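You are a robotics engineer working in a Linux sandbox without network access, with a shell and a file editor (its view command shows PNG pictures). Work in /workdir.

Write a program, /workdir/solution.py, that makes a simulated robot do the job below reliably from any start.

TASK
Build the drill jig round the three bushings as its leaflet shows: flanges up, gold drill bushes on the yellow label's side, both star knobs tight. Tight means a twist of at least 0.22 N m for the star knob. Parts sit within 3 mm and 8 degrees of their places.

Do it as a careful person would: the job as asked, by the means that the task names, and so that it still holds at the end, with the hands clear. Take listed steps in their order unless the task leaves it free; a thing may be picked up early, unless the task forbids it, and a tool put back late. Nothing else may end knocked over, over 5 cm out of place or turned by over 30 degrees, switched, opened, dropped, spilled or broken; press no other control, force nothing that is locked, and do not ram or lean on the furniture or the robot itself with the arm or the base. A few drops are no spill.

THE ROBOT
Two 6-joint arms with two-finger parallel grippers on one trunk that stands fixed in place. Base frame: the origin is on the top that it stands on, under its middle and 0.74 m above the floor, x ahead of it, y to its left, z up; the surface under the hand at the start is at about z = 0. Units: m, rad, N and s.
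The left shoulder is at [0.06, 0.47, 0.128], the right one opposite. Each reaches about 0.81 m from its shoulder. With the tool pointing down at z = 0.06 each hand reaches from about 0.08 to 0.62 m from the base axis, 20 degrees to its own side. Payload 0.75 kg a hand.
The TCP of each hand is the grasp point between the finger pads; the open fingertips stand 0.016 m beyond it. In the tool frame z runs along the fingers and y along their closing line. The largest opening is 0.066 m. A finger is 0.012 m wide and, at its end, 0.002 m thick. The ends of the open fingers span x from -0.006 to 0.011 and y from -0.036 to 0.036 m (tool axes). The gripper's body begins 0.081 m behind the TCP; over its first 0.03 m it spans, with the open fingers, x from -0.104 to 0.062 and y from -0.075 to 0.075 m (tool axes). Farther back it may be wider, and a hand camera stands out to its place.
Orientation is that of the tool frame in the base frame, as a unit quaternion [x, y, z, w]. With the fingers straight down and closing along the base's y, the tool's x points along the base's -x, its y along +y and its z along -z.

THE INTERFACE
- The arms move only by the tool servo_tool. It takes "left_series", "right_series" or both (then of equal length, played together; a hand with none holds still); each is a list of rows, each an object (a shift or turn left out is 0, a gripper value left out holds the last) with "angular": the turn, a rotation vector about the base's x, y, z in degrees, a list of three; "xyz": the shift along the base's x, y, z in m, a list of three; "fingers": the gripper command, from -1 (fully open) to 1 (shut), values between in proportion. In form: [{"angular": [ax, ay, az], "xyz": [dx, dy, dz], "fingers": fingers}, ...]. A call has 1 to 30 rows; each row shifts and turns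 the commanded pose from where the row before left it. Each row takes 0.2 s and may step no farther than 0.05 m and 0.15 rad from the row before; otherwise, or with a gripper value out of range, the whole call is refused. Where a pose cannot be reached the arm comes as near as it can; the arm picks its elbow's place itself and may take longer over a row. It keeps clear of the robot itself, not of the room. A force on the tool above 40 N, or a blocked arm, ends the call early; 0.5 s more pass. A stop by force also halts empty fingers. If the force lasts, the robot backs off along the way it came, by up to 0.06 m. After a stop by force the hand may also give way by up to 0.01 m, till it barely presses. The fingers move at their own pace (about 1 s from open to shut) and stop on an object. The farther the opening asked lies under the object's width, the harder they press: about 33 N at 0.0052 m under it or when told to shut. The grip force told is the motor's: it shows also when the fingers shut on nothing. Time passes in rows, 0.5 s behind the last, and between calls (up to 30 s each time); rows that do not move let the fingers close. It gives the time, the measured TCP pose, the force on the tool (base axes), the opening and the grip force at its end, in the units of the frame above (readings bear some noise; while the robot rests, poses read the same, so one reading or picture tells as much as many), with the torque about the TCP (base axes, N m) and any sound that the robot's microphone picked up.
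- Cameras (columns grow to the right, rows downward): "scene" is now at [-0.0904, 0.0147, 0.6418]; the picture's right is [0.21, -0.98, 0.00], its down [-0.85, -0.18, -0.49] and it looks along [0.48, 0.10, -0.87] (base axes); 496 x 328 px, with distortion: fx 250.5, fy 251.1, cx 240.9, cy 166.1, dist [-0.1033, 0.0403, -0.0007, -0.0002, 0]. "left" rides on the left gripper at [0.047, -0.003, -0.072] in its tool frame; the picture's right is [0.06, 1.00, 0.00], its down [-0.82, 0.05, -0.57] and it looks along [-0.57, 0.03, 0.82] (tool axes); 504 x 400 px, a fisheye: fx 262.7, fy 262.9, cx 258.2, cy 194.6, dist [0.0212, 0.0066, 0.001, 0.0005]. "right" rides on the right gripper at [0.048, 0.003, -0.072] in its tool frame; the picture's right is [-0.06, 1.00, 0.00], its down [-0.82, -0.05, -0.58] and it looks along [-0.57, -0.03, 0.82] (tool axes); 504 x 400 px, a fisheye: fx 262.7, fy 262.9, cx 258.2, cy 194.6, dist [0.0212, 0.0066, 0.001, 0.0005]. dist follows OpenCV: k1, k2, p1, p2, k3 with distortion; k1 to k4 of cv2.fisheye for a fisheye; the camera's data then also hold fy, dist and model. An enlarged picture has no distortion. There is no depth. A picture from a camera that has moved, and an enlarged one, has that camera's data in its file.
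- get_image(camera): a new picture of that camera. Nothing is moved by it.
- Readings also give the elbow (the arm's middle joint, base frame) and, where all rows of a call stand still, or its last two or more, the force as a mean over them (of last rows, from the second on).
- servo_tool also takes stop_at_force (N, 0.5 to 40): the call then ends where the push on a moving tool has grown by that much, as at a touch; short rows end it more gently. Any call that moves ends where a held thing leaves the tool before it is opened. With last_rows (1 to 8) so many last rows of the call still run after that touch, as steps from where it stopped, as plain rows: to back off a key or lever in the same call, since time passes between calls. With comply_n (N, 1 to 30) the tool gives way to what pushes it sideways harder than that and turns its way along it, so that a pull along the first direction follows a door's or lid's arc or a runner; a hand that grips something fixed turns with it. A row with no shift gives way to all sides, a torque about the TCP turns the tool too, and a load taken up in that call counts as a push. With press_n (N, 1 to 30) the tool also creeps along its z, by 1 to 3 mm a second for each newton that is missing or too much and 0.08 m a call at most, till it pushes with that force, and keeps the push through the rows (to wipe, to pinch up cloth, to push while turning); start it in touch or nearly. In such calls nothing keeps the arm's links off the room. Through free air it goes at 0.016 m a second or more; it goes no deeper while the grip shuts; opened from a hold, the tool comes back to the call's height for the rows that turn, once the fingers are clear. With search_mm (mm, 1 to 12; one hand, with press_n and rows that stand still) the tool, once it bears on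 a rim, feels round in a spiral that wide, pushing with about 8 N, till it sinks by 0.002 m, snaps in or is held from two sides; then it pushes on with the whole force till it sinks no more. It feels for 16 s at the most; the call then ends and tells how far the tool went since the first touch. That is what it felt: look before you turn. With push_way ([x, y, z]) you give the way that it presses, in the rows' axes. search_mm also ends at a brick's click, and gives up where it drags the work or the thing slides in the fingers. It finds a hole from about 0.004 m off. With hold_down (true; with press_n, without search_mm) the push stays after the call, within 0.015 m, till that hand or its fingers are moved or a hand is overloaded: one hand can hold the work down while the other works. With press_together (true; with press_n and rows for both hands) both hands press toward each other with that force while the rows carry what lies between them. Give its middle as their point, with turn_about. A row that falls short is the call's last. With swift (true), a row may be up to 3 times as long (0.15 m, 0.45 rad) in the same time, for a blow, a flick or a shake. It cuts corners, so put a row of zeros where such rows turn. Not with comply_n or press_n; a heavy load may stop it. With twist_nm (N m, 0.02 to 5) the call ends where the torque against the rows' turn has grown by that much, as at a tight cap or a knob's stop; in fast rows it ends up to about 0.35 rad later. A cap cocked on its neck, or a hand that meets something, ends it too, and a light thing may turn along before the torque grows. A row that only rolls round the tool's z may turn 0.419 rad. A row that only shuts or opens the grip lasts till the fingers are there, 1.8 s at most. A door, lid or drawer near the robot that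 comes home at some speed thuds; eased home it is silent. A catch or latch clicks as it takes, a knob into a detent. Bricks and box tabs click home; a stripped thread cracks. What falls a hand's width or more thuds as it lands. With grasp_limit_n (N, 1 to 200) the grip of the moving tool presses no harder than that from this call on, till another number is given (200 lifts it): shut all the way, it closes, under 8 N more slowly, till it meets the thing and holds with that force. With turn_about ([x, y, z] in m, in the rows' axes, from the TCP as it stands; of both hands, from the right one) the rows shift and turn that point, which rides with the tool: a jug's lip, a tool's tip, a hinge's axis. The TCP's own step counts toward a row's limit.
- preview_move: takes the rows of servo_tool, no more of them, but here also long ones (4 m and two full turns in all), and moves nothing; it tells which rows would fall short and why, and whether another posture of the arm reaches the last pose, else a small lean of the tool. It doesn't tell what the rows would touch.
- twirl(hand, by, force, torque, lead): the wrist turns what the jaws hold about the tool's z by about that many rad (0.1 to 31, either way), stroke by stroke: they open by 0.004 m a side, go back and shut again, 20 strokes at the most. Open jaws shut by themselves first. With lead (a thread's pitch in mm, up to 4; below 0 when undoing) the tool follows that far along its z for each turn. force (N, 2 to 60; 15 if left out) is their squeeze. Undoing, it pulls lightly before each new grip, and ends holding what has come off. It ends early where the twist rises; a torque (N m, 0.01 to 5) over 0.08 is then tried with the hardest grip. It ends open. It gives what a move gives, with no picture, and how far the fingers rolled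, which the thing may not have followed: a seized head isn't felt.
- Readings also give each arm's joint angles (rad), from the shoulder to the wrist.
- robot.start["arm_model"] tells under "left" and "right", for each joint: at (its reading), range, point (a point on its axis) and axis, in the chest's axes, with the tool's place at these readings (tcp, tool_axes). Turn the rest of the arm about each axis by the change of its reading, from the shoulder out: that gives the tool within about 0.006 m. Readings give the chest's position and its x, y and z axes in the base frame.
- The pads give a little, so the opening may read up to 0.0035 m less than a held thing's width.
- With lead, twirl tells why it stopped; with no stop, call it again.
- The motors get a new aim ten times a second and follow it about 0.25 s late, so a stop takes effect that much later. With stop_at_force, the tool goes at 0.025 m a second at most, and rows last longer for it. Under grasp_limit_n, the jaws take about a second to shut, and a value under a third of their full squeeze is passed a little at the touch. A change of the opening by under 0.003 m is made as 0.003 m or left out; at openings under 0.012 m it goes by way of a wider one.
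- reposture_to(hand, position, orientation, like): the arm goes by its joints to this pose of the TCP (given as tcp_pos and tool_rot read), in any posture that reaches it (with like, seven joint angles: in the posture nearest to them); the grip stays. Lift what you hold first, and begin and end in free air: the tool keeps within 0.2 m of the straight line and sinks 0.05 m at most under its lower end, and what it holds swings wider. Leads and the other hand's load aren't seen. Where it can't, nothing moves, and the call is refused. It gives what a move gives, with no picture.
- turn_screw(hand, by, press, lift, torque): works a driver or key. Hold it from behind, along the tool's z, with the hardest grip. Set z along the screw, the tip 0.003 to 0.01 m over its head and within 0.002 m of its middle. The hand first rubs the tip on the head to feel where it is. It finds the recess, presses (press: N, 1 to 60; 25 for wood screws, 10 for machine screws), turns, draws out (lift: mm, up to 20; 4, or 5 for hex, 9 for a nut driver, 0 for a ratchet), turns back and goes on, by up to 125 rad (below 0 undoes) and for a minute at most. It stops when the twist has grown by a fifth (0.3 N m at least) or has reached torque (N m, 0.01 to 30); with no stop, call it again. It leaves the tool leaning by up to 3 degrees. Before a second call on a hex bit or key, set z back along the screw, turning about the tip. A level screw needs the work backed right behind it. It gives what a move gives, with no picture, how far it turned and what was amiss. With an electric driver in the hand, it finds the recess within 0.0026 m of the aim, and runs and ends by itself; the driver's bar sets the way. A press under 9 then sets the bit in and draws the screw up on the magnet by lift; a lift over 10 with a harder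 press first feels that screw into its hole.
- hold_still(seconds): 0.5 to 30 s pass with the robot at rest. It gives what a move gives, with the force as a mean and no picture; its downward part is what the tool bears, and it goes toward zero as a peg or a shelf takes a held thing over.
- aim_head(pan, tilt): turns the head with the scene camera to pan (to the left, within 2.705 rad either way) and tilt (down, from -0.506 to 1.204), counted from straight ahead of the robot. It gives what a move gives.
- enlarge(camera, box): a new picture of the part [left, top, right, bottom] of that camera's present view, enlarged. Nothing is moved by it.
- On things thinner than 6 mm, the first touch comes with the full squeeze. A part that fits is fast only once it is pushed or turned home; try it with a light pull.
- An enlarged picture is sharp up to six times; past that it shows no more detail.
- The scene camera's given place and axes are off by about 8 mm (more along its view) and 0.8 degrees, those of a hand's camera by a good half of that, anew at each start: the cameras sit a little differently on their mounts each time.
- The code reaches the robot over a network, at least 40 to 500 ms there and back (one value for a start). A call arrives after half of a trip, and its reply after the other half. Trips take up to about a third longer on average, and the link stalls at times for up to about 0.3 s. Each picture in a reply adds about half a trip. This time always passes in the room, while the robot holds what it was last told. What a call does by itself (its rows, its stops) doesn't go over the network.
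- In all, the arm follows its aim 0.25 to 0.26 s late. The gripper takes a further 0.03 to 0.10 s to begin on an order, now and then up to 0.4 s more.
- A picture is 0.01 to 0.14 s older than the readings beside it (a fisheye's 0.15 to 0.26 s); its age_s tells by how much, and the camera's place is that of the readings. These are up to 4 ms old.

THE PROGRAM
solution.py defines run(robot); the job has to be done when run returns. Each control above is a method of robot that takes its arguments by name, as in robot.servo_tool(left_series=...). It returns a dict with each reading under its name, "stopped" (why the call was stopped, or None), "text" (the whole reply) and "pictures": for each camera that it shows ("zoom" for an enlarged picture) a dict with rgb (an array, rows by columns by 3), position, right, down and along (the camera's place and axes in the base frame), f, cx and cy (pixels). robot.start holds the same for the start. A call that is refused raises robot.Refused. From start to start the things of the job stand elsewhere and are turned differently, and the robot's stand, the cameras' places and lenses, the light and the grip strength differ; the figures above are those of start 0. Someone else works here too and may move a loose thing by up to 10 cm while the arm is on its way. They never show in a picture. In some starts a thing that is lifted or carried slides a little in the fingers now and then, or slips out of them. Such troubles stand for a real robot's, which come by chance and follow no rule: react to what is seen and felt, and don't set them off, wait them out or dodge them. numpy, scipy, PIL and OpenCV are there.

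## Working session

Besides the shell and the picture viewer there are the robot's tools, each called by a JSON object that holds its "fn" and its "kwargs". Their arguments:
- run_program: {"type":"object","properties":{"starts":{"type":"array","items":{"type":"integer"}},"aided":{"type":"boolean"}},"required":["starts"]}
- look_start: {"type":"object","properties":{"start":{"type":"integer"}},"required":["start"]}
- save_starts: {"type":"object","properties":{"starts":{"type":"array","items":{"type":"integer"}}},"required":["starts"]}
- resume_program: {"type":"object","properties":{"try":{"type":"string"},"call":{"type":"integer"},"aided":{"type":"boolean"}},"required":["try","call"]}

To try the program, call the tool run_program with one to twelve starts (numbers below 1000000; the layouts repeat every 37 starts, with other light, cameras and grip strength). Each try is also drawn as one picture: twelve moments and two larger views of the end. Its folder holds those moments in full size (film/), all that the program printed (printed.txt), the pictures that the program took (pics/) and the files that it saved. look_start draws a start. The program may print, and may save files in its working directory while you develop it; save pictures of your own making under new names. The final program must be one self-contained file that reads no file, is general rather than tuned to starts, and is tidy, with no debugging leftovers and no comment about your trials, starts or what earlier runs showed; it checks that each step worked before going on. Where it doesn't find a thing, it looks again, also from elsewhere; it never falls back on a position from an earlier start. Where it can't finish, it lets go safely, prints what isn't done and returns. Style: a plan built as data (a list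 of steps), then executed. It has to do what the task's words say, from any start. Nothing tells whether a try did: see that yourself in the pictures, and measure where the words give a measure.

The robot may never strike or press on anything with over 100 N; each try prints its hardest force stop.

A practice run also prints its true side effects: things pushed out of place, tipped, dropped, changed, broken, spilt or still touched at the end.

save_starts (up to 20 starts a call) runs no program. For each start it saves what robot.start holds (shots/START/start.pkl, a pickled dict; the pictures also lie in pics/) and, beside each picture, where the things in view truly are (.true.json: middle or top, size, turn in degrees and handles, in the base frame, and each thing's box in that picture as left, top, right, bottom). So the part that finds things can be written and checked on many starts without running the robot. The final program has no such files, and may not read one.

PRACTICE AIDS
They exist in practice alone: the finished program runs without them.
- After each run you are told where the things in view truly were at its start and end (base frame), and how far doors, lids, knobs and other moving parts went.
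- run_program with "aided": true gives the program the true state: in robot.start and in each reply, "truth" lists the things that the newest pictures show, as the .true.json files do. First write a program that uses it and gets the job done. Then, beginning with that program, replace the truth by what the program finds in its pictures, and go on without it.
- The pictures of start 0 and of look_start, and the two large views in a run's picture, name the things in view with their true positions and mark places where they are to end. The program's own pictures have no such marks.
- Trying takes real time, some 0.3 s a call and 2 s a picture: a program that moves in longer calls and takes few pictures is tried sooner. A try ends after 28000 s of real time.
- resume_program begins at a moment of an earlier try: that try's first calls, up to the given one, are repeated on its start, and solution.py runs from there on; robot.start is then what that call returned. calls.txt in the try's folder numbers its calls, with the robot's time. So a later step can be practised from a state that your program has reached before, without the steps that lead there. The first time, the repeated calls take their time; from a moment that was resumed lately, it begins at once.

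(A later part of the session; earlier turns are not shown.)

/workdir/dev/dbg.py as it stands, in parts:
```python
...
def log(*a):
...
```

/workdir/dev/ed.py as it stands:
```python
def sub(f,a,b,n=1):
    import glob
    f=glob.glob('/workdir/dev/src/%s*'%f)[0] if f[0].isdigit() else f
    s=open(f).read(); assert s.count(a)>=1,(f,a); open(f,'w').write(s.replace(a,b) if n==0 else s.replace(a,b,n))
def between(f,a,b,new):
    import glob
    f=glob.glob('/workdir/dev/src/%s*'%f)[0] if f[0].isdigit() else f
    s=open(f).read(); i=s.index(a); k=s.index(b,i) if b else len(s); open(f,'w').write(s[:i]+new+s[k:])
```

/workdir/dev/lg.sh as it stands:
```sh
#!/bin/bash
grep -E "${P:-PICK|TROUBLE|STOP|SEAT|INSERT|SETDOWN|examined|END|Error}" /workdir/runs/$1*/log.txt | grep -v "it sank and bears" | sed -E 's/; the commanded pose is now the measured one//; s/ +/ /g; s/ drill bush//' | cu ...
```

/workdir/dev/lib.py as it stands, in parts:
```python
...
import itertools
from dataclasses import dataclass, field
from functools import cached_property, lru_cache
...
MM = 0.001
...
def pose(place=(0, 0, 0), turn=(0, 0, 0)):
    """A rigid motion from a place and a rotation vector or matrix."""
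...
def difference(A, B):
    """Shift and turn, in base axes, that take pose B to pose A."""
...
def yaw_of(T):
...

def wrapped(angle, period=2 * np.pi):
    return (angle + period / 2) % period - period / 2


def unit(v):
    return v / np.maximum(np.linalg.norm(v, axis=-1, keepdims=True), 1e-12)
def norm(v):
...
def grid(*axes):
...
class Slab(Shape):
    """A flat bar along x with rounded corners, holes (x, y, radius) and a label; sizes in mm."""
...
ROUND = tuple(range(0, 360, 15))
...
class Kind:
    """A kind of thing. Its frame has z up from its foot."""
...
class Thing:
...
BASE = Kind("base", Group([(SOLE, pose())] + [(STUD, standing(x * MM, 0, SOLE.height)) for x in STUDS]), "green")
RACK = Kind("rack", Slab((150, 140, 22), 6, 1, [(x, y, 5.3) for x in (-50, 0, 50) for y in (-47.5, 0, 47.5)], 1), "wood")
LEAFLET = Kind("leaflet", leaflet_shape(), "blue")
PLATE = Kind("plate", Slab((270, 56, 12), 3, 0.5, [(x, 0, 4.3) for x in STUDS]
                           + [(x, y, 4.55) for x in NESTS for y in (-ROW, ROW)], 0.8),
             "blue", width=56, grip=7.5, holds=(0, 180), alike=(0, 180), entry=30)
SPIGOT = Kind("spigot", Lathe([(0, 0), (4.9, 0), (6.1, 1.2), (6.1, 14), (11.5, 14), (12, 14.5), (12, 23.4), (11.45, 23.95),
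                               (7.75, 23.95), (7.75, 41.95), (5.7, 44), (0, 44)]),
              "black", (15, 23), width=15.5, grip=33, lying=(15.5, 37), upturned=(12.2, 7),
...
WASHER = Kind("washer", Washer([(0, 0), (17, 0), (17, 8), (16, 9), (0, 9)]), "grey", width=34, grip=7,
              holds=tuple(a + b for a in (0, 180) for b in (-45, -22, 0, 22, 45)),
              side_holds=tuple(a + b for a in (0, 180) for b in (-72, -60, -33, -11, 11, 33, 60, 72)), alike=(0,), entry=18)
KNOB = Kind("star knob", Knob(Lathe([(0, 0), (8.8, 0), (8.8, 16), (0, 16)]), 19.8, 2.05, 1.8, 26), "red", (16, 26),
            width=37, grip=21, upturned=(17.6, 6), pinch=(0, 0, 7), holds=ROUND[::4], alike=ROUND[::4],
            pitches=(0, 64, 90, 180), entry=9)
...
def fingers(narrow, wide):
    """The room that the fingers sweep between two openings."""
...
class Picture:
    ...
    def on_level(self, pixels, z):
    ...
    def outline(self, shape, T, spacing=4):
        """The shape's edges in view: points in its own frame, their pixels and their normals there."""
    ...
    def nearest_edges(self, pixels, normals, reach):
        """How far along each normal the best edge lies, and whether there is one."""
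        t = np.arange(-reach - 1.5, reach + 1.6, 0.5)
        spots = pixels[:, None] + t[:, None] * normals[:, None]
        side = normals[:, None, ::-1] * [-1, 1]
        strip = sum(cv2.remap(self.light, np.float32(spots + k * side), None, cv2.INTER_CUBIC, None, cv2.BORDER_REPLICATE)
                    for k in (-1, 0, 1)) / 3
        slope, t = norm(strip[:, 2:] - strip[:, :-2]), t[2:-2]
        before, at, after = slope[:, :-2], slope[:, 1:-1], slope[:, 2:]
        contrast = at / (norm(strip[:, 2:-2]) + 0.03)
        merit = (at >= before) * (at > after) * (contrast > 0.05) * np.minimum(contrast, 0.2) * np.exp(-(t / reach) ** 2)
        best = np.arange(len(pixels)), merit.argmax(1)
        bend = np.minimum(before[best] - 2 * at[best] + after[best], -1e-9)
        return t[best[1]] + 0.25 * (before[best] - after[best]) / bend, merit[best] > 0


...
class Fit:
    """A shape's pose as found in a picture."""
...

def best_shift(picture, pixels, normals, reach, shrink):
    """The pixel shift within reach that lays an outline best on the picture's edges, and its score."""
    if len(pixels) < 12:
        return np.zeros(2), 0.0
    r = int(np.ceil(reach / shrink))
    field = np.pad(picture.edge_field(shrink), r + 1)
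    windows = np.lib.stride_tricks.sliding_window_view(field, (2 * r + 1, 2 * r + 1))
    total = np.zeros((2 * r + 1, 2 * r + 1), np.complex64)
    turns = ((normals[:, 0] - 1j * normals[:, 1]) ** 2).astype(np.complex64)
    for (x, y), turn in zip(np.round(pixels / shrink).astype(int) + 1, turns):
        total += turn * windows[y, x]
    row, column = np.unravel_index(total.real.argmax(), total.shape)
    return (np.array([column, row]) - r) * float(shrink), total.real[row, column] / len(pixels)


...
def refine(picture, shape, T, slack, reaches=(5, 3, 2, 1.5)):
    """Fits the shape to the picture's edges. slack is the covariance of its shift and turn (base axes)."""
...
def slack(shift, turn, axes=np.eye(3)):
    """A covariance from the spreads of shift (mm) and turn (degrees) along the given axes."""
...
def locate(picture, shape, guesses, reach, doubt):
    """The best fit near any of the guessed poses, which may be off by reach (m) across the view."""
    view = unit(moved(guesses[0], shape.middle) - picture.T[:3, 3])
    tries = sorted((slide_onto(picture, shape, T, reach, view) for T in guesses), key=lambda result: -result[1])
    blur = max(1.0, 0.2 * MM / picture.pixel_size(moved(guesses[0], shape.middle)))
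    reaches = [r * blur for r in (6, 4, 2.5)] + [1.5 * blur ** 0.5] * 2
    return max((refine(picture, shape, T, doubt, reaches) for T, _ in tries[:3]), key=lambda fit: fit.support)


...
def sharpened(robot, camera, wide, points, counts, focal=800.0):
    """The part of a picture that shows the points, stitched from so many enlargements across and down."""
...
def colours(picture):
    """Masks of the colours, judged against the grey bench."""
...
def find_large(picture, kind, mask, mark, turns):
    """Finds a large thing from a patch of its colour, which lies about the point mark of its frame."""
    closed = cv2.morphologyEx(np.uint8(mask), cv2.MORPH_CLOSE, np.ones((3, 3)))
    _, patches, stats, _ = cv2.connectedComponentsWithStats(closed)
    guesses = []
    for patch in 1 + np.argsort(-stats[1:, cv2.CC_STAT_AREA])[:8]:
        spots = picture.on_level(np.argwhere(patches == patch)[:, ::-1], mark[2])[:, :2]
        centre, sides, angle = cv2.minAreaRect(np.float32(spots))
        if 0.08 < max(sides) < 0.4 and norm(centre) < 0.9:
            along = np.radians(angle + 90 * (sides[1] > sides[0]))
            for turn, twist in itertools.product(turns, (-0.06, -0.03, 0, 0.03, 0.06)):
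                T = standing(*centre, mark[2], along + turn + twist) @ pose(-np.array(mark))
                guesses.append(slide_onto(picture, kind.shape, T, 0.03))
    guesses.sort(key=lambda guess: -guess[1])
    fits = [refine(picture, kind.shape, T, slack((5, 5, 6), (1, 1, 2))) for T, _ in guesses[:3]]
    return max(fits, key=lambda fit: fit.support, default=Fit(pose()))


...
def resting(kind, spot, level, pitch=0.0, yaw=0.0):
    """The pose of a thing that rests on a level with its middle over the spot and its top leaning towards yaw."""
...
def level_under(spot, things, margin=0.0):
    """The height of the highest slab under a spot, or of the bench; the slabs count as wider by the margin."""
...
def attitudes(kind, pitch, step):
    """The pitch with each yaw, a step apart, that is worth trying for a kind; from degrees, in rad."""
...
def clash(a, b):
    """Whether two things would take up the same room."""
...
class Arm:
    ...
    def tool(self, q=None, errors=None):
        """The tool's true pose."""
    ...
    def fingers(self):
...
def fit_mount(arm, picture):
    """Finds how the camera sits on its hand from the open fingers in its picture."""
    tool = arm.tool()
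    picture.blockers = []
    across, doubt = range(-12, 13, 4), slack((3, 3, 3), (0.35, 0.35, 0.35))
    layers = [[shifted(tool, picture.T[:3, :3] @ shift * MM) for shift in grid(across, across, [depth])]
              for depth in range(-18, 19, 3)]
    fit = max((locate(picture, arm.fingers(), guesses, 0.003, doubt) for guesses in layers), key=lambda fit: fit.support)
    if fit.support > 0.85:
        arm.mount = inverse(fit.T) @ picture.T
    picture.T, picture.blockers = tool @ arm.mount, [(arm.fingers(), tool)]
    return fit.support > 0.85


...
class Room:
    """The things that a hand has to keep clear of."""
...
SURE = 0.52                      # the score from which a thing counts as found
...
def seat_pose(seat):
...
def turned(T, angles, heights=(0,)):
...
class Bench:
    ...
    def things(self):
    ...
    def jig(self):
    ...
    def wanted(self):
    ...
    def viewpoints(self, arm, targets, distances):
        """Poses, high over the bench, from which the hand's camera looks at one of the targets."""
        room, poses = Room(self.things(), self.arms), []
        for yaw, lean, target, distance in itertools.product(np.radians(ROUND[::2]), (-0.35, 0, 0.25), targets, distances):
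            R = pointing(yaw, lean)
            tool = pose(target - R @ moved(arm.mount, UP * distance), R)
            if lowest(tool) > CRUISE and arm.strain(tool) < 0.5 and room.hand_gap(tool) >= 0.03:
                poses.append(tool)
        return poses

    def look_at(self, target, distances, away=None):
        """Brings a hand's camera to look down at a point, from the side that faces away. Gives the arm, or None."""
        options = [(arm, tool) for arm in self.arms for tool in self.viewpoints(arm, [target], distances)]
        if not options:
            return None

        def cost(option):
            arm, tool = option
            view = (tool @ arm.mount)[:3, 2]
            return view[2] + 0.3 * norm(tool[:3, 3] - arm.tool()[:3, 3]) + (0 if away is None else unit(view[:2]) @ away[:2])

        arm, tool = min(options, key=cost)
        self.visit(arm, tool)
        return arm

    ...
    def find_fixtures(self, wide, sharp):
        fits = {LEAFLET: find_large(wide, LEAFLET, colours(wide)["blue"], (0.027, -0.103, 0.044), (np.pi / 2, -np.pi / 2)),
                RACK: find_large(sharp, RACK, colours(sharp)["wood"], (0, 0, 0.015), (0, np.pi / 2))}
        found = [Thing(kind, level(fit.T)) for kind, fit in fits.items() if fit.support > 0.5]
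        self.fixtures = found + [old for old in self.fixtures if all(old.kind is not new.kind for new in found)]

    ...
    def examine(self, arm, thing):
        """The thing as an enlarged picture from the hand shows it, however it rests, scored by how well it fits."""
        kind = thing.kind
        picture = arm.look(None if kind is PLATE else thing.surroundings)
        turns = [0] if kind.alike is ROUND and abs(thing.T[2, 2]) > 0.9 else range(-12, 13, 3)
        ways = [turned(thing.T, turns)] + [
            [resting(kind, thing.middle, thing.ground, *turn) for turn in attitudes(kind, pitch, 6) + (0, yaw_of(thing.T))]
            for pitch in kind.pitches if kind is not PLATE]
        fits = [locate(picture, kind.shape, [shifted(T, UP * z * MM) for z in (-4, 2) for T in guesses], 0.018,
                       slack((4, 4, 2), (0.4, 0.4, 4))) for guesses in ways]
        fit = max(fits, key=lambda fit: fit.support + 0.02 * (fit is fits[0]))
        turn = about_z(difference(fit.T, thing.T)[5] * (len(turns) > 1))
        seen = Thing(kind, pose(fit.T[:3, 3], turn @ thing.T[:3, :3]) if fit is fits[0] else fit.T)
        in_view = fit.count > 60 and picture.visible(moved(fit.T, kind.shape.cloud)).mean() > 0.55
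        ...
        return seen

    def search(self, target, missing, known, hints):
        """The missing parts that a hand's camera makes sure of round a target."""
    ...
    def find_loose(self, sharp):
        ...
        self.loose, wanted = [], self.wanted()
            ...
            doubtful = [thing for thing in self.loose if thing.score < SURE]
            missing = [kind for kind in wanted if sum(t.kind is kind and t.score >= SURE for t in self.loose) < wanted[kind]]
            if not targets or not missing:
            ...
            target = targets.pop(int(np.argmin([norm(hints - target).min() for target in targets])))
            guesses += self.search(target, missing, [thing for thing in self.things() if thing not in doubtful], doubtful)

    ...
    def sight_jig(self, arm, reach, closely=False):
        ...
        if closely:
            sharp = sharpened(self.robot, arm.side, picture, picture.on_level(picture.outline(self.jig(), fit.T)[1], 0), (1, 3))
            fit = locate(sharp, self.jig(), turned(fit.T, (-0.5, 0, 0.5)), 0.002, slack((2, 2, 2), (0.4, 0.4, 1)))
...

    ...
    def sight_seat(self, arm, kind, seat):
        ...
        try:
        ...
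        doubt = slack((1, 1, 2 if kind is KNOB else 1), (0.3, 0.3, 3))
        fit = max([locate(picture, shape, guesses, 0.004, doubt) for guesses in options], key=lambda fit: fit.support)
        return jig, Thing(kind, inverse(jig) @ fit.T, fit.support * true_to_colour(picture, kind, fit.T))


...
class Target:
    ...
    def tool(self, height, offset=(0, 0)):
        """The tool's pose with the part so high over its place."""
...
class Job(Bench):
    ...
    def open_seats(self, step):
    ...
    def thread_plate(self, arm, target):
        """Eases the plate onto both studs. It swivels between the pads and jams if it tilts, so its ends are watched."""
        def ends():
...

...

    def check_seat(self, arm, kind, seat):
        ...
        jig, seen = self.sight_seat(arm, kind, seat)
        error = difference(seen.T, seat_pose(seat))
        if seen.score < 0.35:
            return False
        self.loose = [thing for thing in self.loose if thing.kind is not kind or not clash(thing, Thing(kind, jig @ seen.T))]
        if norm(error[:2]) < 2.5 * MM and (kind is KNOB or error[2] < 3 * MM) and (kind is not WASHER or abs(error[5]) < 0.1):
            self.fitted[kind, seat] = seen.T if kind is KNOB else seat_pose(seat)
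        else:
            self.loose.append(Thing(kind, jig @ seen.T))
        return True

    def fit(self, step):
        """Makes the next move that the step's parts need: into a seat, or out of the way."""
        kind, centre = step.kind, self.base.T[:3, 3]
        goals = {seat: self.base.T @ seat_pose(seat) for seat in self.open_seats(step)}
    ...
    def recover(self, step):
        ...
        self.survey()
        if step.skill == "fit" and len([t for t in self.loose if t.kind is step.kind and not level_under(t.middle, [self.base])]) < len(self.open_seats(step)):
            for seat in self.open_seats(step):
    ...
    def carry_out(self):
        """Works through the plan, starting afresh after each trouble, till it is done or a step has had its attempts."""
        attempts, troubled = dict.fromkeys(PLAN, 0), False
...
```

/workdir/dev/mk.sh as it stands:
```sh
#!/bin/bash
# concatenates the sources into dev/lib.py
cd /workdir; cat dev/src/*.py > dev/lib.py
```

```bash
cd /workdir/dev; grep -n "away" src/60*; cat > e.py <<'E'
from ed import *
sub('10','from dataclasses import dataclass, field','from dataclasses import dataclass')
sub('10','''def wrapped(angle, period=2 * np.pi):
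    return (angle + period / 2) % period - period / 2


''','')
sub('25','''RACK = Kind("rack", Slab((150, 140, 22), 6, 1, [(x, y, 5.3) for x in (-50, 0, 50) for y in (-47.5, 0, 47.5)], 1), "wood")''',
'''RACK = Kind("rack", Slab((150, 140, 22), 6, 1, grid((-50, 0, 50), (-47.5, 0, 47.5), [5.3]), 1), "wood")''')
sub('25','''(12, 14.5), (12, 23.4), (11.45, 23.95),
                               (7.75, 23.95),''','''(12, 14.5), (12, 23.4),
                               (11.45, 23.95), (7.75, 23.95),''')
sub('25','''33, 60, 72)), alike=(0,), entry=18)''','''33, 60, 72)),
              alike=(0,), entry=18)''')
sub('30','''        strip = sum(cv2.remap(self.light, np.float32(spots + k * side), None, cv2.INTER_CUBIC, None, cv2.BORDER_REPLICATE)
                    for k in (-1, 0, 1)) / 3''','''        strip = sum(cv2.remap(self.light, np.float32(spots + k * side), None, cv2.INTER_CUBIC, None,
                              cv2.BORDER_REPLICATE) for k in (-1, 0, 1)) / 3''')
sub('30','''        merit = (at >= before) * (at > after) * (contrast > 0.05) * np.minimum(contrast, 0.2) * np.exp(-(t / reach) ** 2)''',
'''        peak = (at >= before) & (at > after) & (contrast > 0.05)
        merit = peak * np.minimum(contrast, 0.2) * np.exp(-(t / reach) ** 2)''')
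sub('45','''    fit = max((locate(picture, arm.fingers(), guesses, 0.003, doubt) for guesses in layers), key=lambda fit: fit.support)''',
'''    fit = best_fit(locate(picture, arm.fingers(), guesses, 0.003, doubt) for guesses in layers)''')
sub('30','''def best_shift(''','''def best_fit(fits):
    return max(fits, key=lambda fit: fit.support, default=Fit(pose()))


def best_shift(''')
sub('30','''    return max((refine(picture, shape, T, doubt, reaches) for T, _ in tries[:3]), key=lambda fit: fit.support)''',
'''    return best_fit(refine(picture, shape, T, doubt, reaches) for T, _ in tries[:3])''')
sub('35','''    fits = [refine(picture, kind.shape, T, slack((5, 5, 6), (1, 1, 2))) for T, _ in guesses[:3]]
    return max(fits, key=lambda fit: fit.support, default=Fit(pose()))''',
'''    return best_fit(refine(picture, kind.shape, T, slack((5, 5, 6), (1, 1, 2))) for T, _ in guesses[:3])''')
sub('60','''        fit = max([locate(picture, shape, guesses, 0.004, doubt) for guesses in options], key=lambda fit: fit.support)''',
'''        fit = best_fit([locate(picture, shape, guesses, 0.004, doubt) for guesses in options])''')
sub('60','''        room, poses = Room(self.things(), self.arms), []
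        for yaw, lean, target, distance in itertools.product(np.radians(ROUND[::2]), (-0.35, 0, 0.25), targets, distances):''',
'''        room, poses, yaws = Room(self.things(), self.arms), [], np.radians(ROUND[::2])
        for yaw, lean, target, distance in itertools.product(yaws, (-0.35, 0, 0.25), targets, distances):''')
sub('60','''    def look_at(self, target, distances, away=None):
        """Brings a hand's camera to look down at a point, from the side that faces away. Gives the arm, or None."""''',
'''    def look_at(self, target, distances):
        """Brings a hand's camera to look down at a point. Gives the arm, or None."""''')
sub('60','''            view = (tool @ arm.mount)[:3, 2]
            return view[2] + 0.3 * norm(tool[:3, 3] - arm.tool()[:3, 3]) + (0 if away is None else unit(view[:2]) @ away[:2])''',
'''            return (tool @ arm.mount)[2, 2] + 0.3 * norm(tool[:3, 3] - arm.tool()[:3, 3])''')
sub('60','''        fits = {LEAFLET: find_large(wide, LEAFLET, colours(wide)["blue"], (0.027, -0.103, 0.044), (np.pi / 2, -np.pi / 2)),''',
'''        drawing = (0.027, -0.103, 0.044)
        fits = {LEAFLET: find_large(wide, LEAFLET, colours(wide)["blue"], drawing, (np.pi / 2, -np.pi / 2)),''')
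sub('60','''        ways = [turned(thing.T, turns)] + [
            [resting(kind, thing.middle, thing.ground, *turn) for turn in attitudes(kind, pitch, 6) + (0, yaw_of(thing.T))]
            for pitch in kind.pitches if kind is not PLATE]''','''        ways = [turned(thing.T, turns)]
        for pitch in () if kind is PLATE else kind.pitches:
            ways.append([resting(kind, thing.middle, thing.ground, lean, yaw + yaw_of(thing.T))
                         for lean, yaw in attitudes(kind, pitch, 6)])''')
sub('60','''            missing = [kind for kind in wanted if sum(t.kind is kind and t.score >= SURE for t in self.loose) < wanted[kind]]''',
'''            certain = [thing.kind for thing in self.loose if thing not in doubtful]
            missing = [kind for kind in wanted if certain.count(kind) < wanted[kind]]''')
sub('60','''            guesses += self.search(target, missing, [thing for thing in self.things() if thing not in doubtful], doubtful)''',
'''            known = [thing for thing in self.things() if thing not in doubtful]
            guesses += self.search(target, missing, known, doubtful)''')
sub('60','''            sharp = sharpened(self.robot, arm.side, picture, picture.on_level(picture.outline(self.jig(), fit.T)[1], 0), (1, 3))''',
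'''            extent = picture.on_level(picture.outline(self.jig(), fit.T)[1], 0)
            sharp = sharpened(self.robot, arm.side, picture, extent, (1, 3))''')
sub('60','''        """Eases the plate onto both studs. It swivels between the pads and jams if it tilts, so its ends are watched."""''',
'''        """Eases the plate onto both studs, watching its ends, since it can swivel between the pads and jam."""''')
between('60','''        error = difference(seen.T, seat_pose(seat))
        if seen.score < 0.35:''','''    def fit(self, step):''','''        if seen.score < 0.35:
            return False
        error, part = difference(seen.T, seat_pose(seat)), Thing(kind, jig @ seen.T)
        self.loose = [thing for thing in self.loose if thing.kind is not kind or not clash(thing, part)]
        down, aligned = kind is KNOB or error[2] < 3 * MM, kind is not WASHER or abs(error[5]) < 0.1
        if norm(error[:2]) < 2.5 * MM and down and aligned:
            self.fitted[kind, seat] = seen.T if kind is KNOB else seat_pose(seat)
        else:
            self.loose.append(part)
        return True

''')
sub('60','''        if step.skill == "fit" and len([t for t in self.loose if t.kind is step.kind and not level_under(t.middle, [self.base])]) < len(self.open_seats(step)):''',
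'''        on_hand = sum(thing.kind is step.kind and not level_under(thing.middle, [self.base]) for thing in self.loose)
        if step.skill == "fit" and on_hand < len(self.open_seats(step)):''')
sub('60','''        """Works through the plan, starting afresh after each trouble, till it is done or a step has had its attempts."""''',
'''        """Works through the plan, looking afresh after each trouble, till it is done or a step's attempts are spent."""''')
E
python3 e.py; bash mk.sh; awk 'length>120{print FILENAME":"FNR":"$0}' src/*; grep -n "look_at" lib.py; grep -n "wrapped" *.py | head -3; python3 -c "import lib"; python3 x5.py 050_start36; grep -n '#' lib.py | grep -v '# -----' | cut -c1-150
```

```text
119:    def look_at(self, target, distances, away=None):
120:        """Brings a hand's camera to look down at a point, from the side that faces away. Gives the arm, or None."""
128:            return view[2] + 0.3 * norm(tool[:3, 3] - arm.tool()[:3, 3]) + (0 if away is None else unit(view[:2]) @ away[:2])
1562:    def look_at(self, target, distances):
1644:        arm, found = self.look_at(target, (0.25, 0.3, 0.35)), []
2095:                arm = self.look_at(moved(self.base.T, seat_pose(seat)[:3, 3] + UP * 0.01), (0.16, 0.2, 0.24))
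e.py:3:sub('10','''def wrapped(angle, period=2 * np.pi):
k1.py:18:    return norm(d[:2])*1e3,np.degrees(b*sg),np.degrees(wrapped(np.arctan2(-T[1,0],-T[0,0])-b))*sg,lean,T[2,3]*1e3,room.hand_gap(T)*1e3,a.solve(T)[2]
050_start36 23 was[546] p0->0 a160 55/65; was[567] p0->0 a168 66/79; gol[825] p90->73 a21 23/21/24/61/19; gol[1074] p90->73 a17 33/23/32/66/21; gol[1320] p90->73 a17 23/22/25/61/21; gol[1933] p90->73 a17 34/21/33/66/24
307:    painted: tuple = (0, 99)   # heights between which it has that colour
308:    width: float = 0           # between the fingers that hold it
309:    grip: float = 0            # height at which they hold it
310:    lying: tuple = ()          # that width and height when it lies on its side
311:    upturned: tuple = ()       # and when it stands on its head
312:    pinch: tuple = (3.5, 0, 12)  # where in the tool's frame that point then lies
313:    holds: tuple = ROUND       # yaws of the hand to the thing, in degrees, at which they can
314:    side_holds: tuple = ()     # further yaws that will do for putting it aside
315:    alike: tuple = ROUND       # yaws at which it looks the same
316:    pitches: tuple = (0,)      # leans, in degrees, at which it can rest
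317:    entry: float = 0           # how far over its seat it begins to engage
408:ELBOW_CORNERS = grid((-32, 85), (-70, 70), (270, 325)) * MM   # in the upper arm's frame
419:# Points of the hand, each with the distance that the robot keeps between it and the middle of the arm's foot.
869:    # The spread of the calibrated errors: six joint offsets and the sag of three joints.
886:        self.shunned = []   # tool poses that have led to trouble
887:        self.wall = 0.59    # how far aside there is known to be room
1230:CRUISE = 0.125                      # nothing on the bench but the leaflet is this high
1231:APPROACH = 0.06                     # the hand has a last look from this far behind its grip
1234:ROLLS = (-0.4, -0.2, 0.2, 0.4)      # of the hand about a round thing that lies on its side
1235:OFF_CENTRE = (0, -2.5, 2.5)         # mm by which a pinch may miss the middle, to keep the fingers off a neighbour
1236:EASY = 2.5                          # a move that costs less than this is made as it is
1468:LEAD = 1.25 * MM / (2 * np.pi)   # how far a knob sinks for each rad
1469:STROKE = 4 * np.pi / 3           # four lobes
1470:TIGHT = 0.4                      # N m as read, which includes the wrist's friction
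1471:SURE = 0.52                      # the score from which a thing counts as found
1472:PATIENCE = 20                    # attempts that one step may take
1504:        self.fitted = {}    # (kind, seat): pose on the base
```

```bash
cd /workdir/dev; python3 build.py; tail -n 2 ../solution.py
```

```text
RESUME = None
```

{"fn": "run_program", "kwargs": {"starts": [111,115,117,118,119,122,128,130]}}

```text
start 111: the program ran to its end; ended at 1855 s after 957 calls; force stops 0; side effects: none; picture: runs/052_start111/film.png
truly, at the start (base frame, m): jig base middle [0.335, 0.08, 0.045], turned -90.0 degrees; locating spigot middle [0.482, -0.067, 0.022], turned -71.0 degrees; undrilled bushing middle [0.101, 0.212, 0.013], turned -152.0 degrees; gold drill bush middle [0.401, -0.213, 0.011], turned -147.0 degrees; black drill bush middle [0.405, 0.095, 0.011], turned 27.0 degrees; locating spigot middle [0.129, -0.224, 0.022], turned 64.0 degrees; undrilled bushing middle [0.451, 0.329, 0.013], turned 155.0 degrees; gold drill bush middle [0.231, 0.071, 0.023], turned -71.0 degrees; black drill bush middle [0.261, -0.289, 0.011], turned -100.0 degrees; locating spigot middle [0.334, -0.093, 0.022], turned -45.0 degrees; undrilled bushing middle [0.342, 0.343, 0.013], turned -154.0 degrees; gold drill bush middle [0.412, 0.039, 0.011], turned 133.0 degrees; black drill bush middle [0.256, -0.003, 0.023], turned 153.0 degrees; bush plate middle [0.237, 0.077, 0.006], turned -93.0 degrees; spacer pillar middle [0.489, 0.256, 0.018], turned 70.0 degrees; slotted washer middle [0.432, 0.012, 0.005], turned 34.0 degrees
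truly, at the end (base frame, m): jig base middle [0.335, 0.08, 0.045], turned -90.0 degrees; gold drill bush middle [0.317, 0.018, 0.072], turned -103.0 degrees; black drill bush middle [0.353, 0.142, 0.072], turned -63.0 degrees; gold drill bush middle [0.317, 0.141, 0.072], turned -70.0 degrees; black drill bush middle [0.353, 0.079, 0.072], turned -70.0 degrees; gold drill bush middle [0.317, 0.079, 0.072], turned 104.0 degrees; black drill bush middle [0.353, 0.018, 0.072], turned 77.0 degrees; bush plate middle [0.335, 0.08, 0.066], turned -90.0 degrees; spacer pillar middle [0.335, -0.035, 0.042], turned 70.0 degrees; slotted washer middle [0.336, 0.195, 0.077], turned -89.0 degrees; slotted washer middle [0.335, -0.036, 0.077], turned -91.0 degrees; star knob middle [0.335, 0.195, 0.094], turned 90.0 degrees; star knob middle [0.335, -0.035, 0.094], turned 90.0 degrees; bush block middle [0.295, -0.2, 0.011], turned -90.0 degrees; vee block middle [0.63, 0.52, 0.023], turned -80.0 degrees; vee block middle [0.645, 0.605, 0.023], turned -97.0 degrees
Trying again: the spigot is not where it was.
Trying again: no spigot was found.
fitted 19 tight 2 real 2662 s

start 115: the program ran to its end; ended at 1467 s after 764 calls; force stops 0; side effects: none; picture: runs/052_start115/film.png
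truly, at the start (base frame, m): jig base middle [0.392, -0.011, 0.045], turned -76.0 degrees; locating spigot middle [0.453, -0.198, 0.022], turned 57.0 degrees; undrilled bushing middle [0.263, 0.224, 0.013], turned -107.0 degrees; gold drill bush middle [0.496, -0.279, 0.011], turned 77.0 degrees; black drill bush middle [0.293, -0.408, 0.011], turned 170.0 degrees; locating spigot middle [0.093, -0.226, 0.022], turned -14.0 degrees; undrilled bushing middle [0.17, 0.298, 0.013], turned 170.0 degrees; gold drill bush middle [0.41, -0.308, 0.011], turned -93.0 degrees; black drill bush middle [0.288, -0.181, 0.011], turned 1.0 degrees; locating spigot middle [0.365, -0.484, 0.022], turned -14.0 degrees; undrilled bushing middle [0.247, 0.339, 0.013], turned 164.0 degrees; gold drill bush middle [0.478, -0.314, 0.011], turned 150.0 degrees; black drill bush middle [0.226, -0.075, 0.023], turned -8.0 degrees; bush plate middle [0.236, -0.057, 0.006], turned -90.0 degrees; spacer pillar middle [0.33, 0.237, 0.018], turned -21.0 degrees; slotted washer middle [0.369, 0.304, 0.005], turned -45.0 degrees
truly, at the end (base frame, m): jig base middle [0.392, -0.011, 0.045], turned -76.0 degrees; locating spigot middle [0.377, 0.049, 0.032], turned 86.0 degrees; undrilled bushing middle [0.376, 0.049, 0.047], turned -123.0 degrees; gold drill bush middle [0.36, 0.045, 0.072], turned 31.0 degrees; black drill bush middle [0.409, -0.007, 0.072], turned -102.0 degrees; locating spigot middle [0.406, -0.071, 0.032], turned 29.0 degrees; gold drill bush middle [0.389, -0.076, 0.072], turned -80.0 degrees; black drill bush middle [0.395, 0.053, 0.072], turned 61.0 degrees; locating spigot middle [0.392, -0.011, 0.032], turned 105.0 degrees; undrilled bushing middle [0.392,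 -0.01, 0.047], turned 148.0 degrees; gold drill bush middle [0.375, -0.015, 0.072], turned 165.0 degrees; black drill bush middle [0.424, -0.067, 0.072], turned 96.0 degrees; bush plate middle [0.392, -0.011, 0.066], turned -76.0 degrees; spacer pillar middle [0.364, 0.101, 0.042], turned -24.0 degrees; slotted washer middle [0.419, -0.123, 0.077], turned -75.0 degrees; spacer pillar middle [0.419, -0.123, 0.042], turned 12.0 degrees
Trying again: the pillar is not where it was.
fitted 19 tight 2 real 2116 s

start 117: the program ran to its end; ended at 1588 s after 857 calls; force stops 0; side effects: none; picture: runs/052_start117/film.png
truly, at the start (base frame, m): jig base middle [0.335, 0.08, 0.045], turned -90.0 degrees; locating spigot middle [0.155, -0.12, 0.022], turned 7.0 degrees; undrilled bushing middle [0.485, 0.143, 0.013], turned 162.0 degrees; gold drill bush middle [0.254, -0.312, 0.011], turned 10.0 degrees; black drill bush middle [0.107, 0.147, 0.007], turned -70.0 degrees; locating spigot middle [0.416, 0.059, 0.022], turned 6.0 degrees; undrilled bushing middle [0.452, 0.302, 0.013], turned 34.0 degrees; gold drill bush middle [0.335, -0.086, 0.011], turned -79.0 degrees; black drill bush middle [0.211, -0.124, 0.011], turned 36.0 degrees; locating spigot middle [0.479, -0.132, 0.022], turned 177.0 degrees; undrilled bushing middle [0.236, 0.341, 0.013], turned 11.0 degrees; gold drill bush middle [0.181, -0.027, 0.007], turned 0.0 degrees; black drill bush middle [0.393, -0.215, 0.011], turned 81.0 degrees; bush plate middle [0.197, 0.127, 0.006], turned -90.0 degrees; spacer pillar middle [0.49, -0.022, 0.018], turned -105.0 degrees; slotted washer middle [0.12, 0.249, 0.005], turned -6.0 degrees
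truly, at the end (base frame, m): jig base middle [0.335, 0.08, 0.045], turned -90.0 degrees; gold drill bush middle [0.317, 0.018, 0.072], turned -16.0 degrees; black drill bush middle [0.353, 0.079, 0.072], turned -33.0 degrees; gold drill bush middle [0.317, 0.08, 0.072], turned -102.0 degrees; black drill bush middle [0.353, 0.141, 0.072], turned 37.0 degrees; gold drill bush middle [0.317, 0.141, 0.072], turned 22.0 degrees; black drill bush middle [0.353, 0.018, 0.072], turned 141.0 degrees; bush plate middle [0.335, 0.08, 0.066], turned -90.0 degrees; spacer pillar middle [0.335, -0.035, 0.042], turned -59.0 degrees; slotted washer middle [0.335, -0.036, 0.077], turned -91.0 degrees; slotted washer middle [0.335, 0.195, 0.077], turned -91.0 degrees; star knob middle [0.335, 0.195, 0.094], turned 91.0 degrees; star knob middle [0.335, -0.035, 0.094], turned 150.0 degrees; bush block middle [0.295, -0.2, 0.011], turned -90.0 degrees; vee block middle [0.63, 0.52, 0.023], turned -80.0 degrees; vee block middle [0.645, 0.605, 0.023], turned -97.0 degrees
fitted 19 tight 2 real 2389 s

start 118: the program ran to its end; ended at 1750 s after 800 calls; force stops 0; side effects: none; picture: runs/052_start118/film.png
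truly, at the start (base frame, m): jig base middle [0.335, 0.08, 0.045], turned -90.0 degrees; locating spigot middle [0.465, 0.025, 0.022], turned -161.0 degrees; undrilled bushing middle [0.436, 0.227, 0.013], turned 27.0 degrees; gold drill bush middle [0.175, -0.227, 0.011], turned -91.0 degrees; black drill bush middle [0.429, -0.22, 0.011], turned 87.0 degrees; locating spigot middle [0.136, -0.248, 0.022], turned 19.0 degrees; undrilled bushing middle [0.499, 0.383, 0.013], turned 45.0 degrees; gold drill bush middle [0.379, -0.343, 0.011], turned -74.0 degrees; black drill bush middle [0.403, -0.305, 0.011], turned 78.0 degrees; locating spigot middle [0.399, -0.092, 0.022], turned -69.0 degrees; undrilled bushing middle [0.327, 0.272, 0.013], turned 11.0 degrees; gold drill bush middle [0.466, -0.264, 0.011], turned -106.0 degrees; black drill bush middle [0.176, 0.041, 0.023], turned 110.0 degrees; bush plate middle [0.2, 0.118, 0.006], turned -96.0 degrees; spacer pillar middle [0.225, 0.384, 0.018], turned -55.0 degrees; slotted washer middle [0.36, 0.366, 0.005], turned -5.0 degrees
truly, at the end (base frame, m): jig base middle [0.335, 0.08, 0.045], turned -90.0 degrees; gold drill bush middle [0.317, 0.018, 0.072], turned -167.0 degrees; black drill bush middle [0.353, 0.08, 0.072], turned -157.0 degrees; gold drill bush middle [0.317, 0.08, 0.072], turned 59.0 degrees; black drill bush middle [0.353, 0.018, 0.072], turned 152.0 degrees; undrilled bushing middle [0.335, 0.079, 0.047], turned -5.0 degrees; gold drill bush middle [0.317, 0.142, 0.072], turned -2.0 degrees; black drill bush middle [0.353, 0.141, 0.072], turned 91.0 degrees; bush plate middle [0.335, 0.08, 0.066], turned -90.0 degrees; slotted washer middle [0.335, 0.194, 0.077], turned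 -89.0 degrees; spacer pillar middle [0.335, -0.035, 0.042], turned 148.0 degrees; slotted washer middle [0.335, -0.036, 0.077], turned -90.0 degrees; star knob middle [0.335, 0.195, 0.094], turned -150.0 degrees; star knob middle [0.335, -0.035, 0.094], turned -30.0 degrees; bush block middle [0.295, -0.2, 0.011], turned -90.0 degrees; vee block middle [0.63, 0.52, 0.023], turned -80.0 degrees
Trying again: the right arm was stopped in row 6 (right hand): the held thing left the tool; the commanded pose is now the measured one.
fitted 19 tight 2 real 2348 s

start 119: the program ran to its end; ended at 1520 s after 743 calls; force stops 0; side effects: none; picture: runs/052_start119/film.png
truly, at the start (base frame, m): jig base middle [0.285, 0.03, 0.045], turned -90.0 degrees; locating spigot middle [0.073, -0.341, 0.022], turned 88.0 degrees; undrilled bushing middle [0.241, 0.483, 0.013], turned 167.0 degrees; gold drill bush middle [0.094, -0.159, 0.011], turned -58.0 degrees; black drill bush middle [0.101, 0.081, 0.007], turned 120.0 degrees; locating spigot middle [0.357, 0.045, 0.022], turned 100.0 degrees; undrilled bushing middle [0.376, 0.363, 0.013], turned 33.0 degrees; gold drill bush middle [0.237, -0.381, 0.011], turned -70.0 degrees; black drill bush middle [0.367, -0.335, 0.011], turned 160.0 degrees; locating spigot middle [0.368, -0.154, 0.022], turned 157.0 degrees; undrilled bushing middle [-0.001, 0.301, 0.013], turned -13.0 degrees; gold drill bush middle [0.421, -0.059, 0.011], turned -32.0 degrees; black drill bush middle [0.132, -0.269, 0.011], turned 36.0 degrees; bush plate middle [0.152, 0.026, 0.006], turned -103.0 degrees; spacer pillar middle [0.046, 0.184, 0.018], turned 60.0 degrees; slotted washer middle [0.392, 0.264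, 0.005], turned -7.0 degrees
truly, at the end (base frame, m): jig base middle [0.285, 0.03, 0.045], turned -90.0 degrees; gold drill bush middle [0.267, -0.032, 0.072], turned -92.0 degrees; black drill bush middle [0.303, 0.092, 0.072], turned -175.0 degrees; gold drill bush middle [0.267, 0.03, 0.072], turned -101.0 degrees; black drill bush middle [0.303, 0.029, 0.072], turned -123.0 degrees; gold drill bush middle [0.267, 0.092, 0.072], turned -33.0 degrees; black drill bush middle [0.303, -0.032, 0.072], turned 96.0 degrees; bush plate middle [0.285, 0.029, 0.066], turned -90.0 degrees; spacer pillar middle [0.285, -0.085, 0.042], turned -135.0 degrees; slotted washer middle [0.285, 0.145, 0.077], turned -86.0 degrees; slotted washer middle [0.285, -0.086, 0.077], turned -91.0 degrees; star knob middle [0.285, -0.085, 0.094], turned 151.0 degrees; star knob middle [0.285, 0.145, 0.094], turned -88.0 degrees; bush block middle [0.245, -0.25, 0.011], turned -90.0 degrees; vee block middle [0.58, 0.47, 0.023], turned -80.0 degrees; vee block middle [0.595, 0.555, 0.023], turned -97.0 degrees
fitted 19 tight 2 real 2184 s

start 122: the program ran to its end; ended at 1543 s after 869 calls; force stops 0; side effects: none; picture: runs/052_start122/film.png
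truly, at the start (base frame, m): jig base middle [0.366, -0.055, 0.045], turned 74.0 degrees; locating spigot middle [0.101, -0.326, 0.022], turned -3.0 degrees; undrilled bushing middle [0.371, 0.191, 0.013], turned -157.0 degrees; gold drill bush middle [0.212, -0.22, 0.011], turned 65.0 degrees; black drill bush middle [0.137, -0.034, 0.011], turned 33.0 degrees; locating spigot middle [0.556, -0.331, 0.022], turned -132.0 degrees; undrilled bushing middle [0.166, 0.283, 0.013], turned 34.0 degrees; gold drill bush middle [0.187, -0.186, 0.011], turned -30.0 degrees; black drill bush middle [0.243, 0.027, 0.011], turned 37.0 degrees; locating spigot middle [0.061, -0.252, 0.022], turned 178.0 degrees; undrilled bushing middle [0.269, 0.294, 0.013], turned 113.0 degrees; gold drill bush middle [0.194, -0.112, 0.019], turned 16.0 degrees; black drill bush middle [0.219, -0.432, 0.011], turned 9.0 degrees; bush plate middle [0.204, -0.01, 0.006], turned -94.0 degrees; spacer pillar middle [0.283, 0.202, 0.018], turned 167.0 degrees; slotted washer middle [0.155, 0.35, 0.005], turned -16.0 degrees
truly, at the end (base frame, m): jig base middle [0.365, -0.054, 0.045], turned 74.0 degrees; undrilled bushing middle [0.365, -0.054, 0.047], turned -173.0 degrees; gold drill bush middle [0.383, -0.059, 0.072], turned 6.0 degrees; black drill bush middle [0.331, -0.109, 0.072], turned -11.0 degrees; gold drill bush middle [0.365, -0.119, 0.072], turned -33.0 degrees; black drill bush middle [0.365, 0.01, 0.072], turned 36.0 degrees; gold drill bush middle [0.4, 0.0, 0.072], turned -78.0 degrees; black drill bush middle [0.348, -0.05, 0.072], turned -4.0 degrees; bush plate middle [0.365, -0.055, 0.066], turned -106.0 degrees; slotted washer middle [0.334, -0.165, 0.077],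 turned 74.0 degrees; spacer pillar middle [0.333, -0.165, 0.042], turned 132.0 degrees; slotted washer middle [0.396, 0.056, 0.077], turned 71.0 degrees; star knob middle [0.334, -0.165, 0.094], turned 75.0 degrees; star knob middle [0.396, 0.056, 0.094], turned -165.0 degrees; bush block middle [0.295, -0.3, 0.011], turned -90.0 degrees; vee block middle [0.63, 0.42, 0.023], turned -80.0 degrees
Trying again: the right arm was stopped in row 7 (right hand): the held thing left the tool; the commanded pose is now the measured one.
Trying again: the left arm was stopped in row 6 (left hand): the held thing left the tool; the commanded pose is now the measured one.
fitted 19 tight 2 real 2265 s

start 128: the program ran to its end; ended at 1327 s after 734 calls; force stops 0; side effects: none; picture: runs/052_start128/film.png
truly, at the start (base frame, m): jig base middle [0.342, -0.148, 0.045], turned 94.0 degrees; locating spigot middle [0.197, -0.271, 0.022], turned 9.0 degrees; undrilled bushing middle [0.368, 0.082, 0.013], turned 54.0 degrees; gold drill bush middle [0.188, -0.454, 0.011], turned -114.0 degrees; locating spigot middle [0.199, -0.523, 0.022], turned -144.0 degrees; undrilled bushing middle [0.446, -0.029, 0.013], turned 124.0 degrees; gold drill bush middle [0.154, -0.327, 0.011], turned -139.0 degrees; black drill bush middle [0.199, -0.105, 0.023], turned 133.0 degrees; locating spigot middle [0.43, -0.15, 0.022], turned -13.0 degrees; undrilled bushing middle [0.054, 0.295, 0.013], turned -146.0 degrees; gold drill bush middle [0.189, -0.408, 0.011], turned 42.0 degrees; black drill bush middle [0.41, -0.393, 0.011], turned -149.0 degrees; bush plate middle [0.177, -0.099, 0.006], turned -80.0 degrees; spacer pillar middle [0.385,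 0.152, 0.018], turned 163.0 degrees; slotted washer middle [0.217, 0.079, 0.005], turned -59.0 degrees; spacer pillar middle [0.224, 0.154, 0.018], turned -147.0 degrees
truly, at the end (base frame, m): jig base middle [0.342, -0.148, 0.045], turned 94.0 degrees; gold drill bush middle [0.356, -0.085, 0.072], turned 160.0 degrees; black drill bush middle [0.329, -0.211, 0.072], turned 29.0 degrees; gold drill bush middle [0.365, -0.209, 0.072], turned -94.0 degrees; black drill bush middle [0.325, -0.149, 0.072], turned 136.0 degrees; gold drill bush middle [0.36, -0.147, 0.072], turned 166.0 degrees; black drill bush middle [0.32, -0.088, 0.072], turned -175.0 degrees; bush plate middle [0.342, -0.148, 0.066], turned -86.0 degrees; spacer pillar middle [0.35, -0.262, 0.042], turned 107.0 degrees; slotted washer middle [0.334, -0.034, 0.077], turned 93.0 degrees; slotted washer middle [0.35, -0.263, 0.077], turned 95.0 degrees; star knob middle [0.35, -0.263, 0.094], turned 36.0 degrees; star knob middle [0.334, -0.033, 0.094], turned 34.0 degrees; bush block middle [0.295, -0.4, 0.011], turned -90.0 degrees; vee block middle [0.645, 0.405, 0.023], turned -97.0 degrees; vee block middle [0.63, 0.32, 0.023], turned -80.0 degrees
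fitted 19 tight 2 real 2044 s

start 130: the program ran to its end; ended at 1381 s after 776 calls; force stops 0; side effects: none; picture: runs/052_start130/film.png
truly, at the start (base frame, m): jig base middle [0.285, 0.03, 0.045], turned -90.0 degrees; locating spigot middle [0.207, -0.373, 0.022], turned 66.0 degrees; undrilled bushing middle [0.23, 0.339, 0.013], turned 53.0 degrees; gold drill bush middle [0.142, -0.336, 0.011], turned 87.0 degrees; black drill bush middle [0.416, -0.147, 0.011], turned -40.0 degrees; locating spigot middle [0.035, -0.151, 0.022], turned 170.0 degrees; undrilled bushing middle [0.269, 0.22, 0.013], turned 91.0 degrees; gold drill bush middle [0.083, -0.181, 0.011], turned -161.0 degrees; black drill bush middle [0.291, -0.143, 0.011], turned -70.0 degrees; locating spigot middle [0.131, -0.171, 0.022], turned 138.0 degrees; undrilled bushing middle [0.033, 0.258, 0.013], turned 135.0 degrees; gold drill bush middle [0.404, -0.329, 0.011], turned -81.0 degrees; black drill bush middle [0.249, -0.389, 0.011], turned 107.0 degrees; bush plate middle [0.115, 0.025, 0.006], turned 87.0 degrees; spacer pillar middle [0.396, 0.057, 0.018], turned -147.0 degrees; slotted washer middle [0.396, -0.062, 0.005], turned 90.0 degrees
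truly, at the end (base frame, m): jig base middle [0.285, 0.03, 0.045], turned -90.0 degrees; gold drill bush middle [0.267, 0.03, 0.072], turned 11.0 degrees; black drill bush middle [0.303, 0.031, 0.072], turned 50.0 degrees; gold drill bush middle [0.267, -0.031, 0.072], turned 171.0 degrees; black drill bush middle [0.303, 0.092, 0.072], turned -53.0 degrees; gold drill bush middle [0.267, 0.093, 0.072], turned -81.0 degrees; black drill bush middle [0.303, -0.031, 0.072], turned -133.0 degrees; bush plate middle [0.285, 0.03, 0.066], turned 90.0 degrees; slotted washer middle [0.285, -0.085, 0.077], turned -91.0 degrees; spacer pillar middle [0.285, -0.085, 0.042], turned -91.0 degrees; slotted washer middle [0.285, 0.146, 0.077], turned -88.0 degrees; star knob middle [0.285, -0.085, 0.094], turned -90.0 degrees; star knob middle [0.285, 0.145, 0.094], turned 29.0 degrees; bush block middle [0.245, -0.25, 0.011], turned -90.0 degrees; vee block middle [0.58, 0.47, 0.023], turned -80.0 degrees; vee block middle [0.595, 0.555, 0.023], turned -97.0 degrees
Trying again: the black drill bush is not where it was.
fitted 19 tight 2 real 2182 s
```

```bash
cd /workdir/dev; for r in 111 115 117 118 119 122 128 130; do python3 - $r <<'E'
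import sys,re
L=open('/workdir/runs/052_start%s/log.txt'%sys.argv[1]).read().split('TIGHTEN')[1:]
out=[]
for seg in L:
    tz=[(float(a),float(t)) for a,t in re.findall(r'twist ([\d.]+) roll \S+ Tz (\S+)',seg.split('PICK')[0])]
    free=[t for a,t in tz if a>1][:-1]; z=re.findall(r'SEAT star knob \S+ \[([^\]]*)\]',seg)
    out.append('free %.2f..%.2f last %s z %s'%(min(free),max(free),[t for a,t in tz[-3:]],z[1].split()[2]))
print(sys.argv[1],' | '.join(out))
E
done; P='PICK|TROUBLE|LOOSE' N=14 W=210 ./lg.sh 052_start111
```

```text
111 free 0.03..0.09 last [0.33, 0.39, 0.46] z -0.34 | free -0.01..0.07 last [0.3, 0.28, 0.43] z 0.36
115 free -0.02..0.08 last [0.3, 0.36, 0.42] z -0.34 | free 0.01..0.10 last [0.26, 0.34, 0.42] z 0.64
117 free 0.03..0.09 last [0.25, 0.38, 0.43] z 0.09 | free 0.02..0.12 last [0.37, 0.39, 0.43] z 0.3
118 free 0.00..0.11 last [0.38, 0.39, 0.43] z -0.41 | free 0.04..0.10 last [0.4, 0.33, 0.45] z -0.03
119 free 0.04..0.10 last [0.33, 0.36, 0.42] z 0.05 | free 0.02..0.10 last [0.38, 0.38, 0.41] z 0.66
122 free 0.03..0.13 last [0.36, 0.37, 0.46] z 0.06 | free 0.01..0.09 last [0.28, 0.33, 0.44] z 0.84
128 free -0.01..0.06 last [0.28, 0.37, 0.43] z 0.55 | free 0.03..0.10 last [0.32, 0.4, 0.43] z -0.41
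130 free 0.01..0.07 last [0.35, 0.31, 0.45] z 0.57 | free 0.00..0.10 last [0.38, 0.4, 0.47] z -0.05
[50] LOOSE 19 of 19 plate [234. 78. 6.] 0 0.98; washe [430. 11. 4.] 0 0.81; washe [189. 250. 5.] 0 0.78; star [ 430. -149. 13.] 0 0.73; gold [228. 72. 23.] 0 0.82; bushi [ 99. 213. 13.] 0 0.69; star [ 584. -218
[50] PICK t=84 right spigot at [ 125. -225. 22.] pitch 0 lean 0.25 yaw 150 -> [333. 18. 10.] cost 0.90 open 32
[76] PICK t=149 right spigot at [332. -93. 22.] pitch 0 lean -0.25 yaw -15 -> [332. 80. 10.] cost 1.91 open 32
[103] PICK t=196 right spigot at [479. -68. 22.] pitch 0 lean -0.25 yaw 15 -> [120. -40. 0.] cost 0.55 open 32
[124] PICK t=238 left spigot at [120. -40. 22.] pitch 0 lean 0.00 yaw 75 -> [333. 143. 10.] cost 0.36 open 32
[131] TROUBLE the spigot is not where it was
[206] LOOSE 16 of 17 plate [235. 78. 6.] 0 1.00; washe [430. 11. 5.] 0 0.80; washe [189. 250. 5.] 0 0.77; star [ 430. -149. 13.] 0 0.74; bushi [ 99. 213. 13.] 0 0.69; gold [228. 72. 23.] 0 0.82; pilla [135. 115
[210] TROUBLE no spigot was found
[240] LOOSE 17 of 17 plate [234. 78. 6.] 0 1.00; washe [430. 11. 5.] 0 0.80; washe [189. 250. 5.] 0 0.77; star [ 430. -149. 13.] 0 0.73; gold [228. 72. 23.] 0 0.82; bushi [ 99. 213. 13.] 0 0.69; pilla [135. 115
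[240] PICK t=507 left spigot at [163. -6. 14.] pitch 103 lean -0.30 yaw -141 -> [115. 45. 17.] cost 1.86 open 32
[261] PICK t=577 left spigot at [100. 60. 12.] pitch 103 lean -0.72 yaw -45 -> [260. 300. 0.] cost 8.88 open 32
[283] PICK t=628 left spigot at [262. 298. 22.] pitch 0 lean 0.00 yaw 45 -> [333. 143. 10.] cost 0.38 open 32
[309] PICK t=664 left bushing at [ 99. 213. 13.] pitch 0 lean 0.00 yaw 45 -> [333. 143. 34.] cost 0.33 open 60
[334] PICK t=705 left bushing at [449. 328. 13.] pitch 0 lean 0.00 yaw -180 -> [333. 18. 34.] cost 0.40 open 60
```

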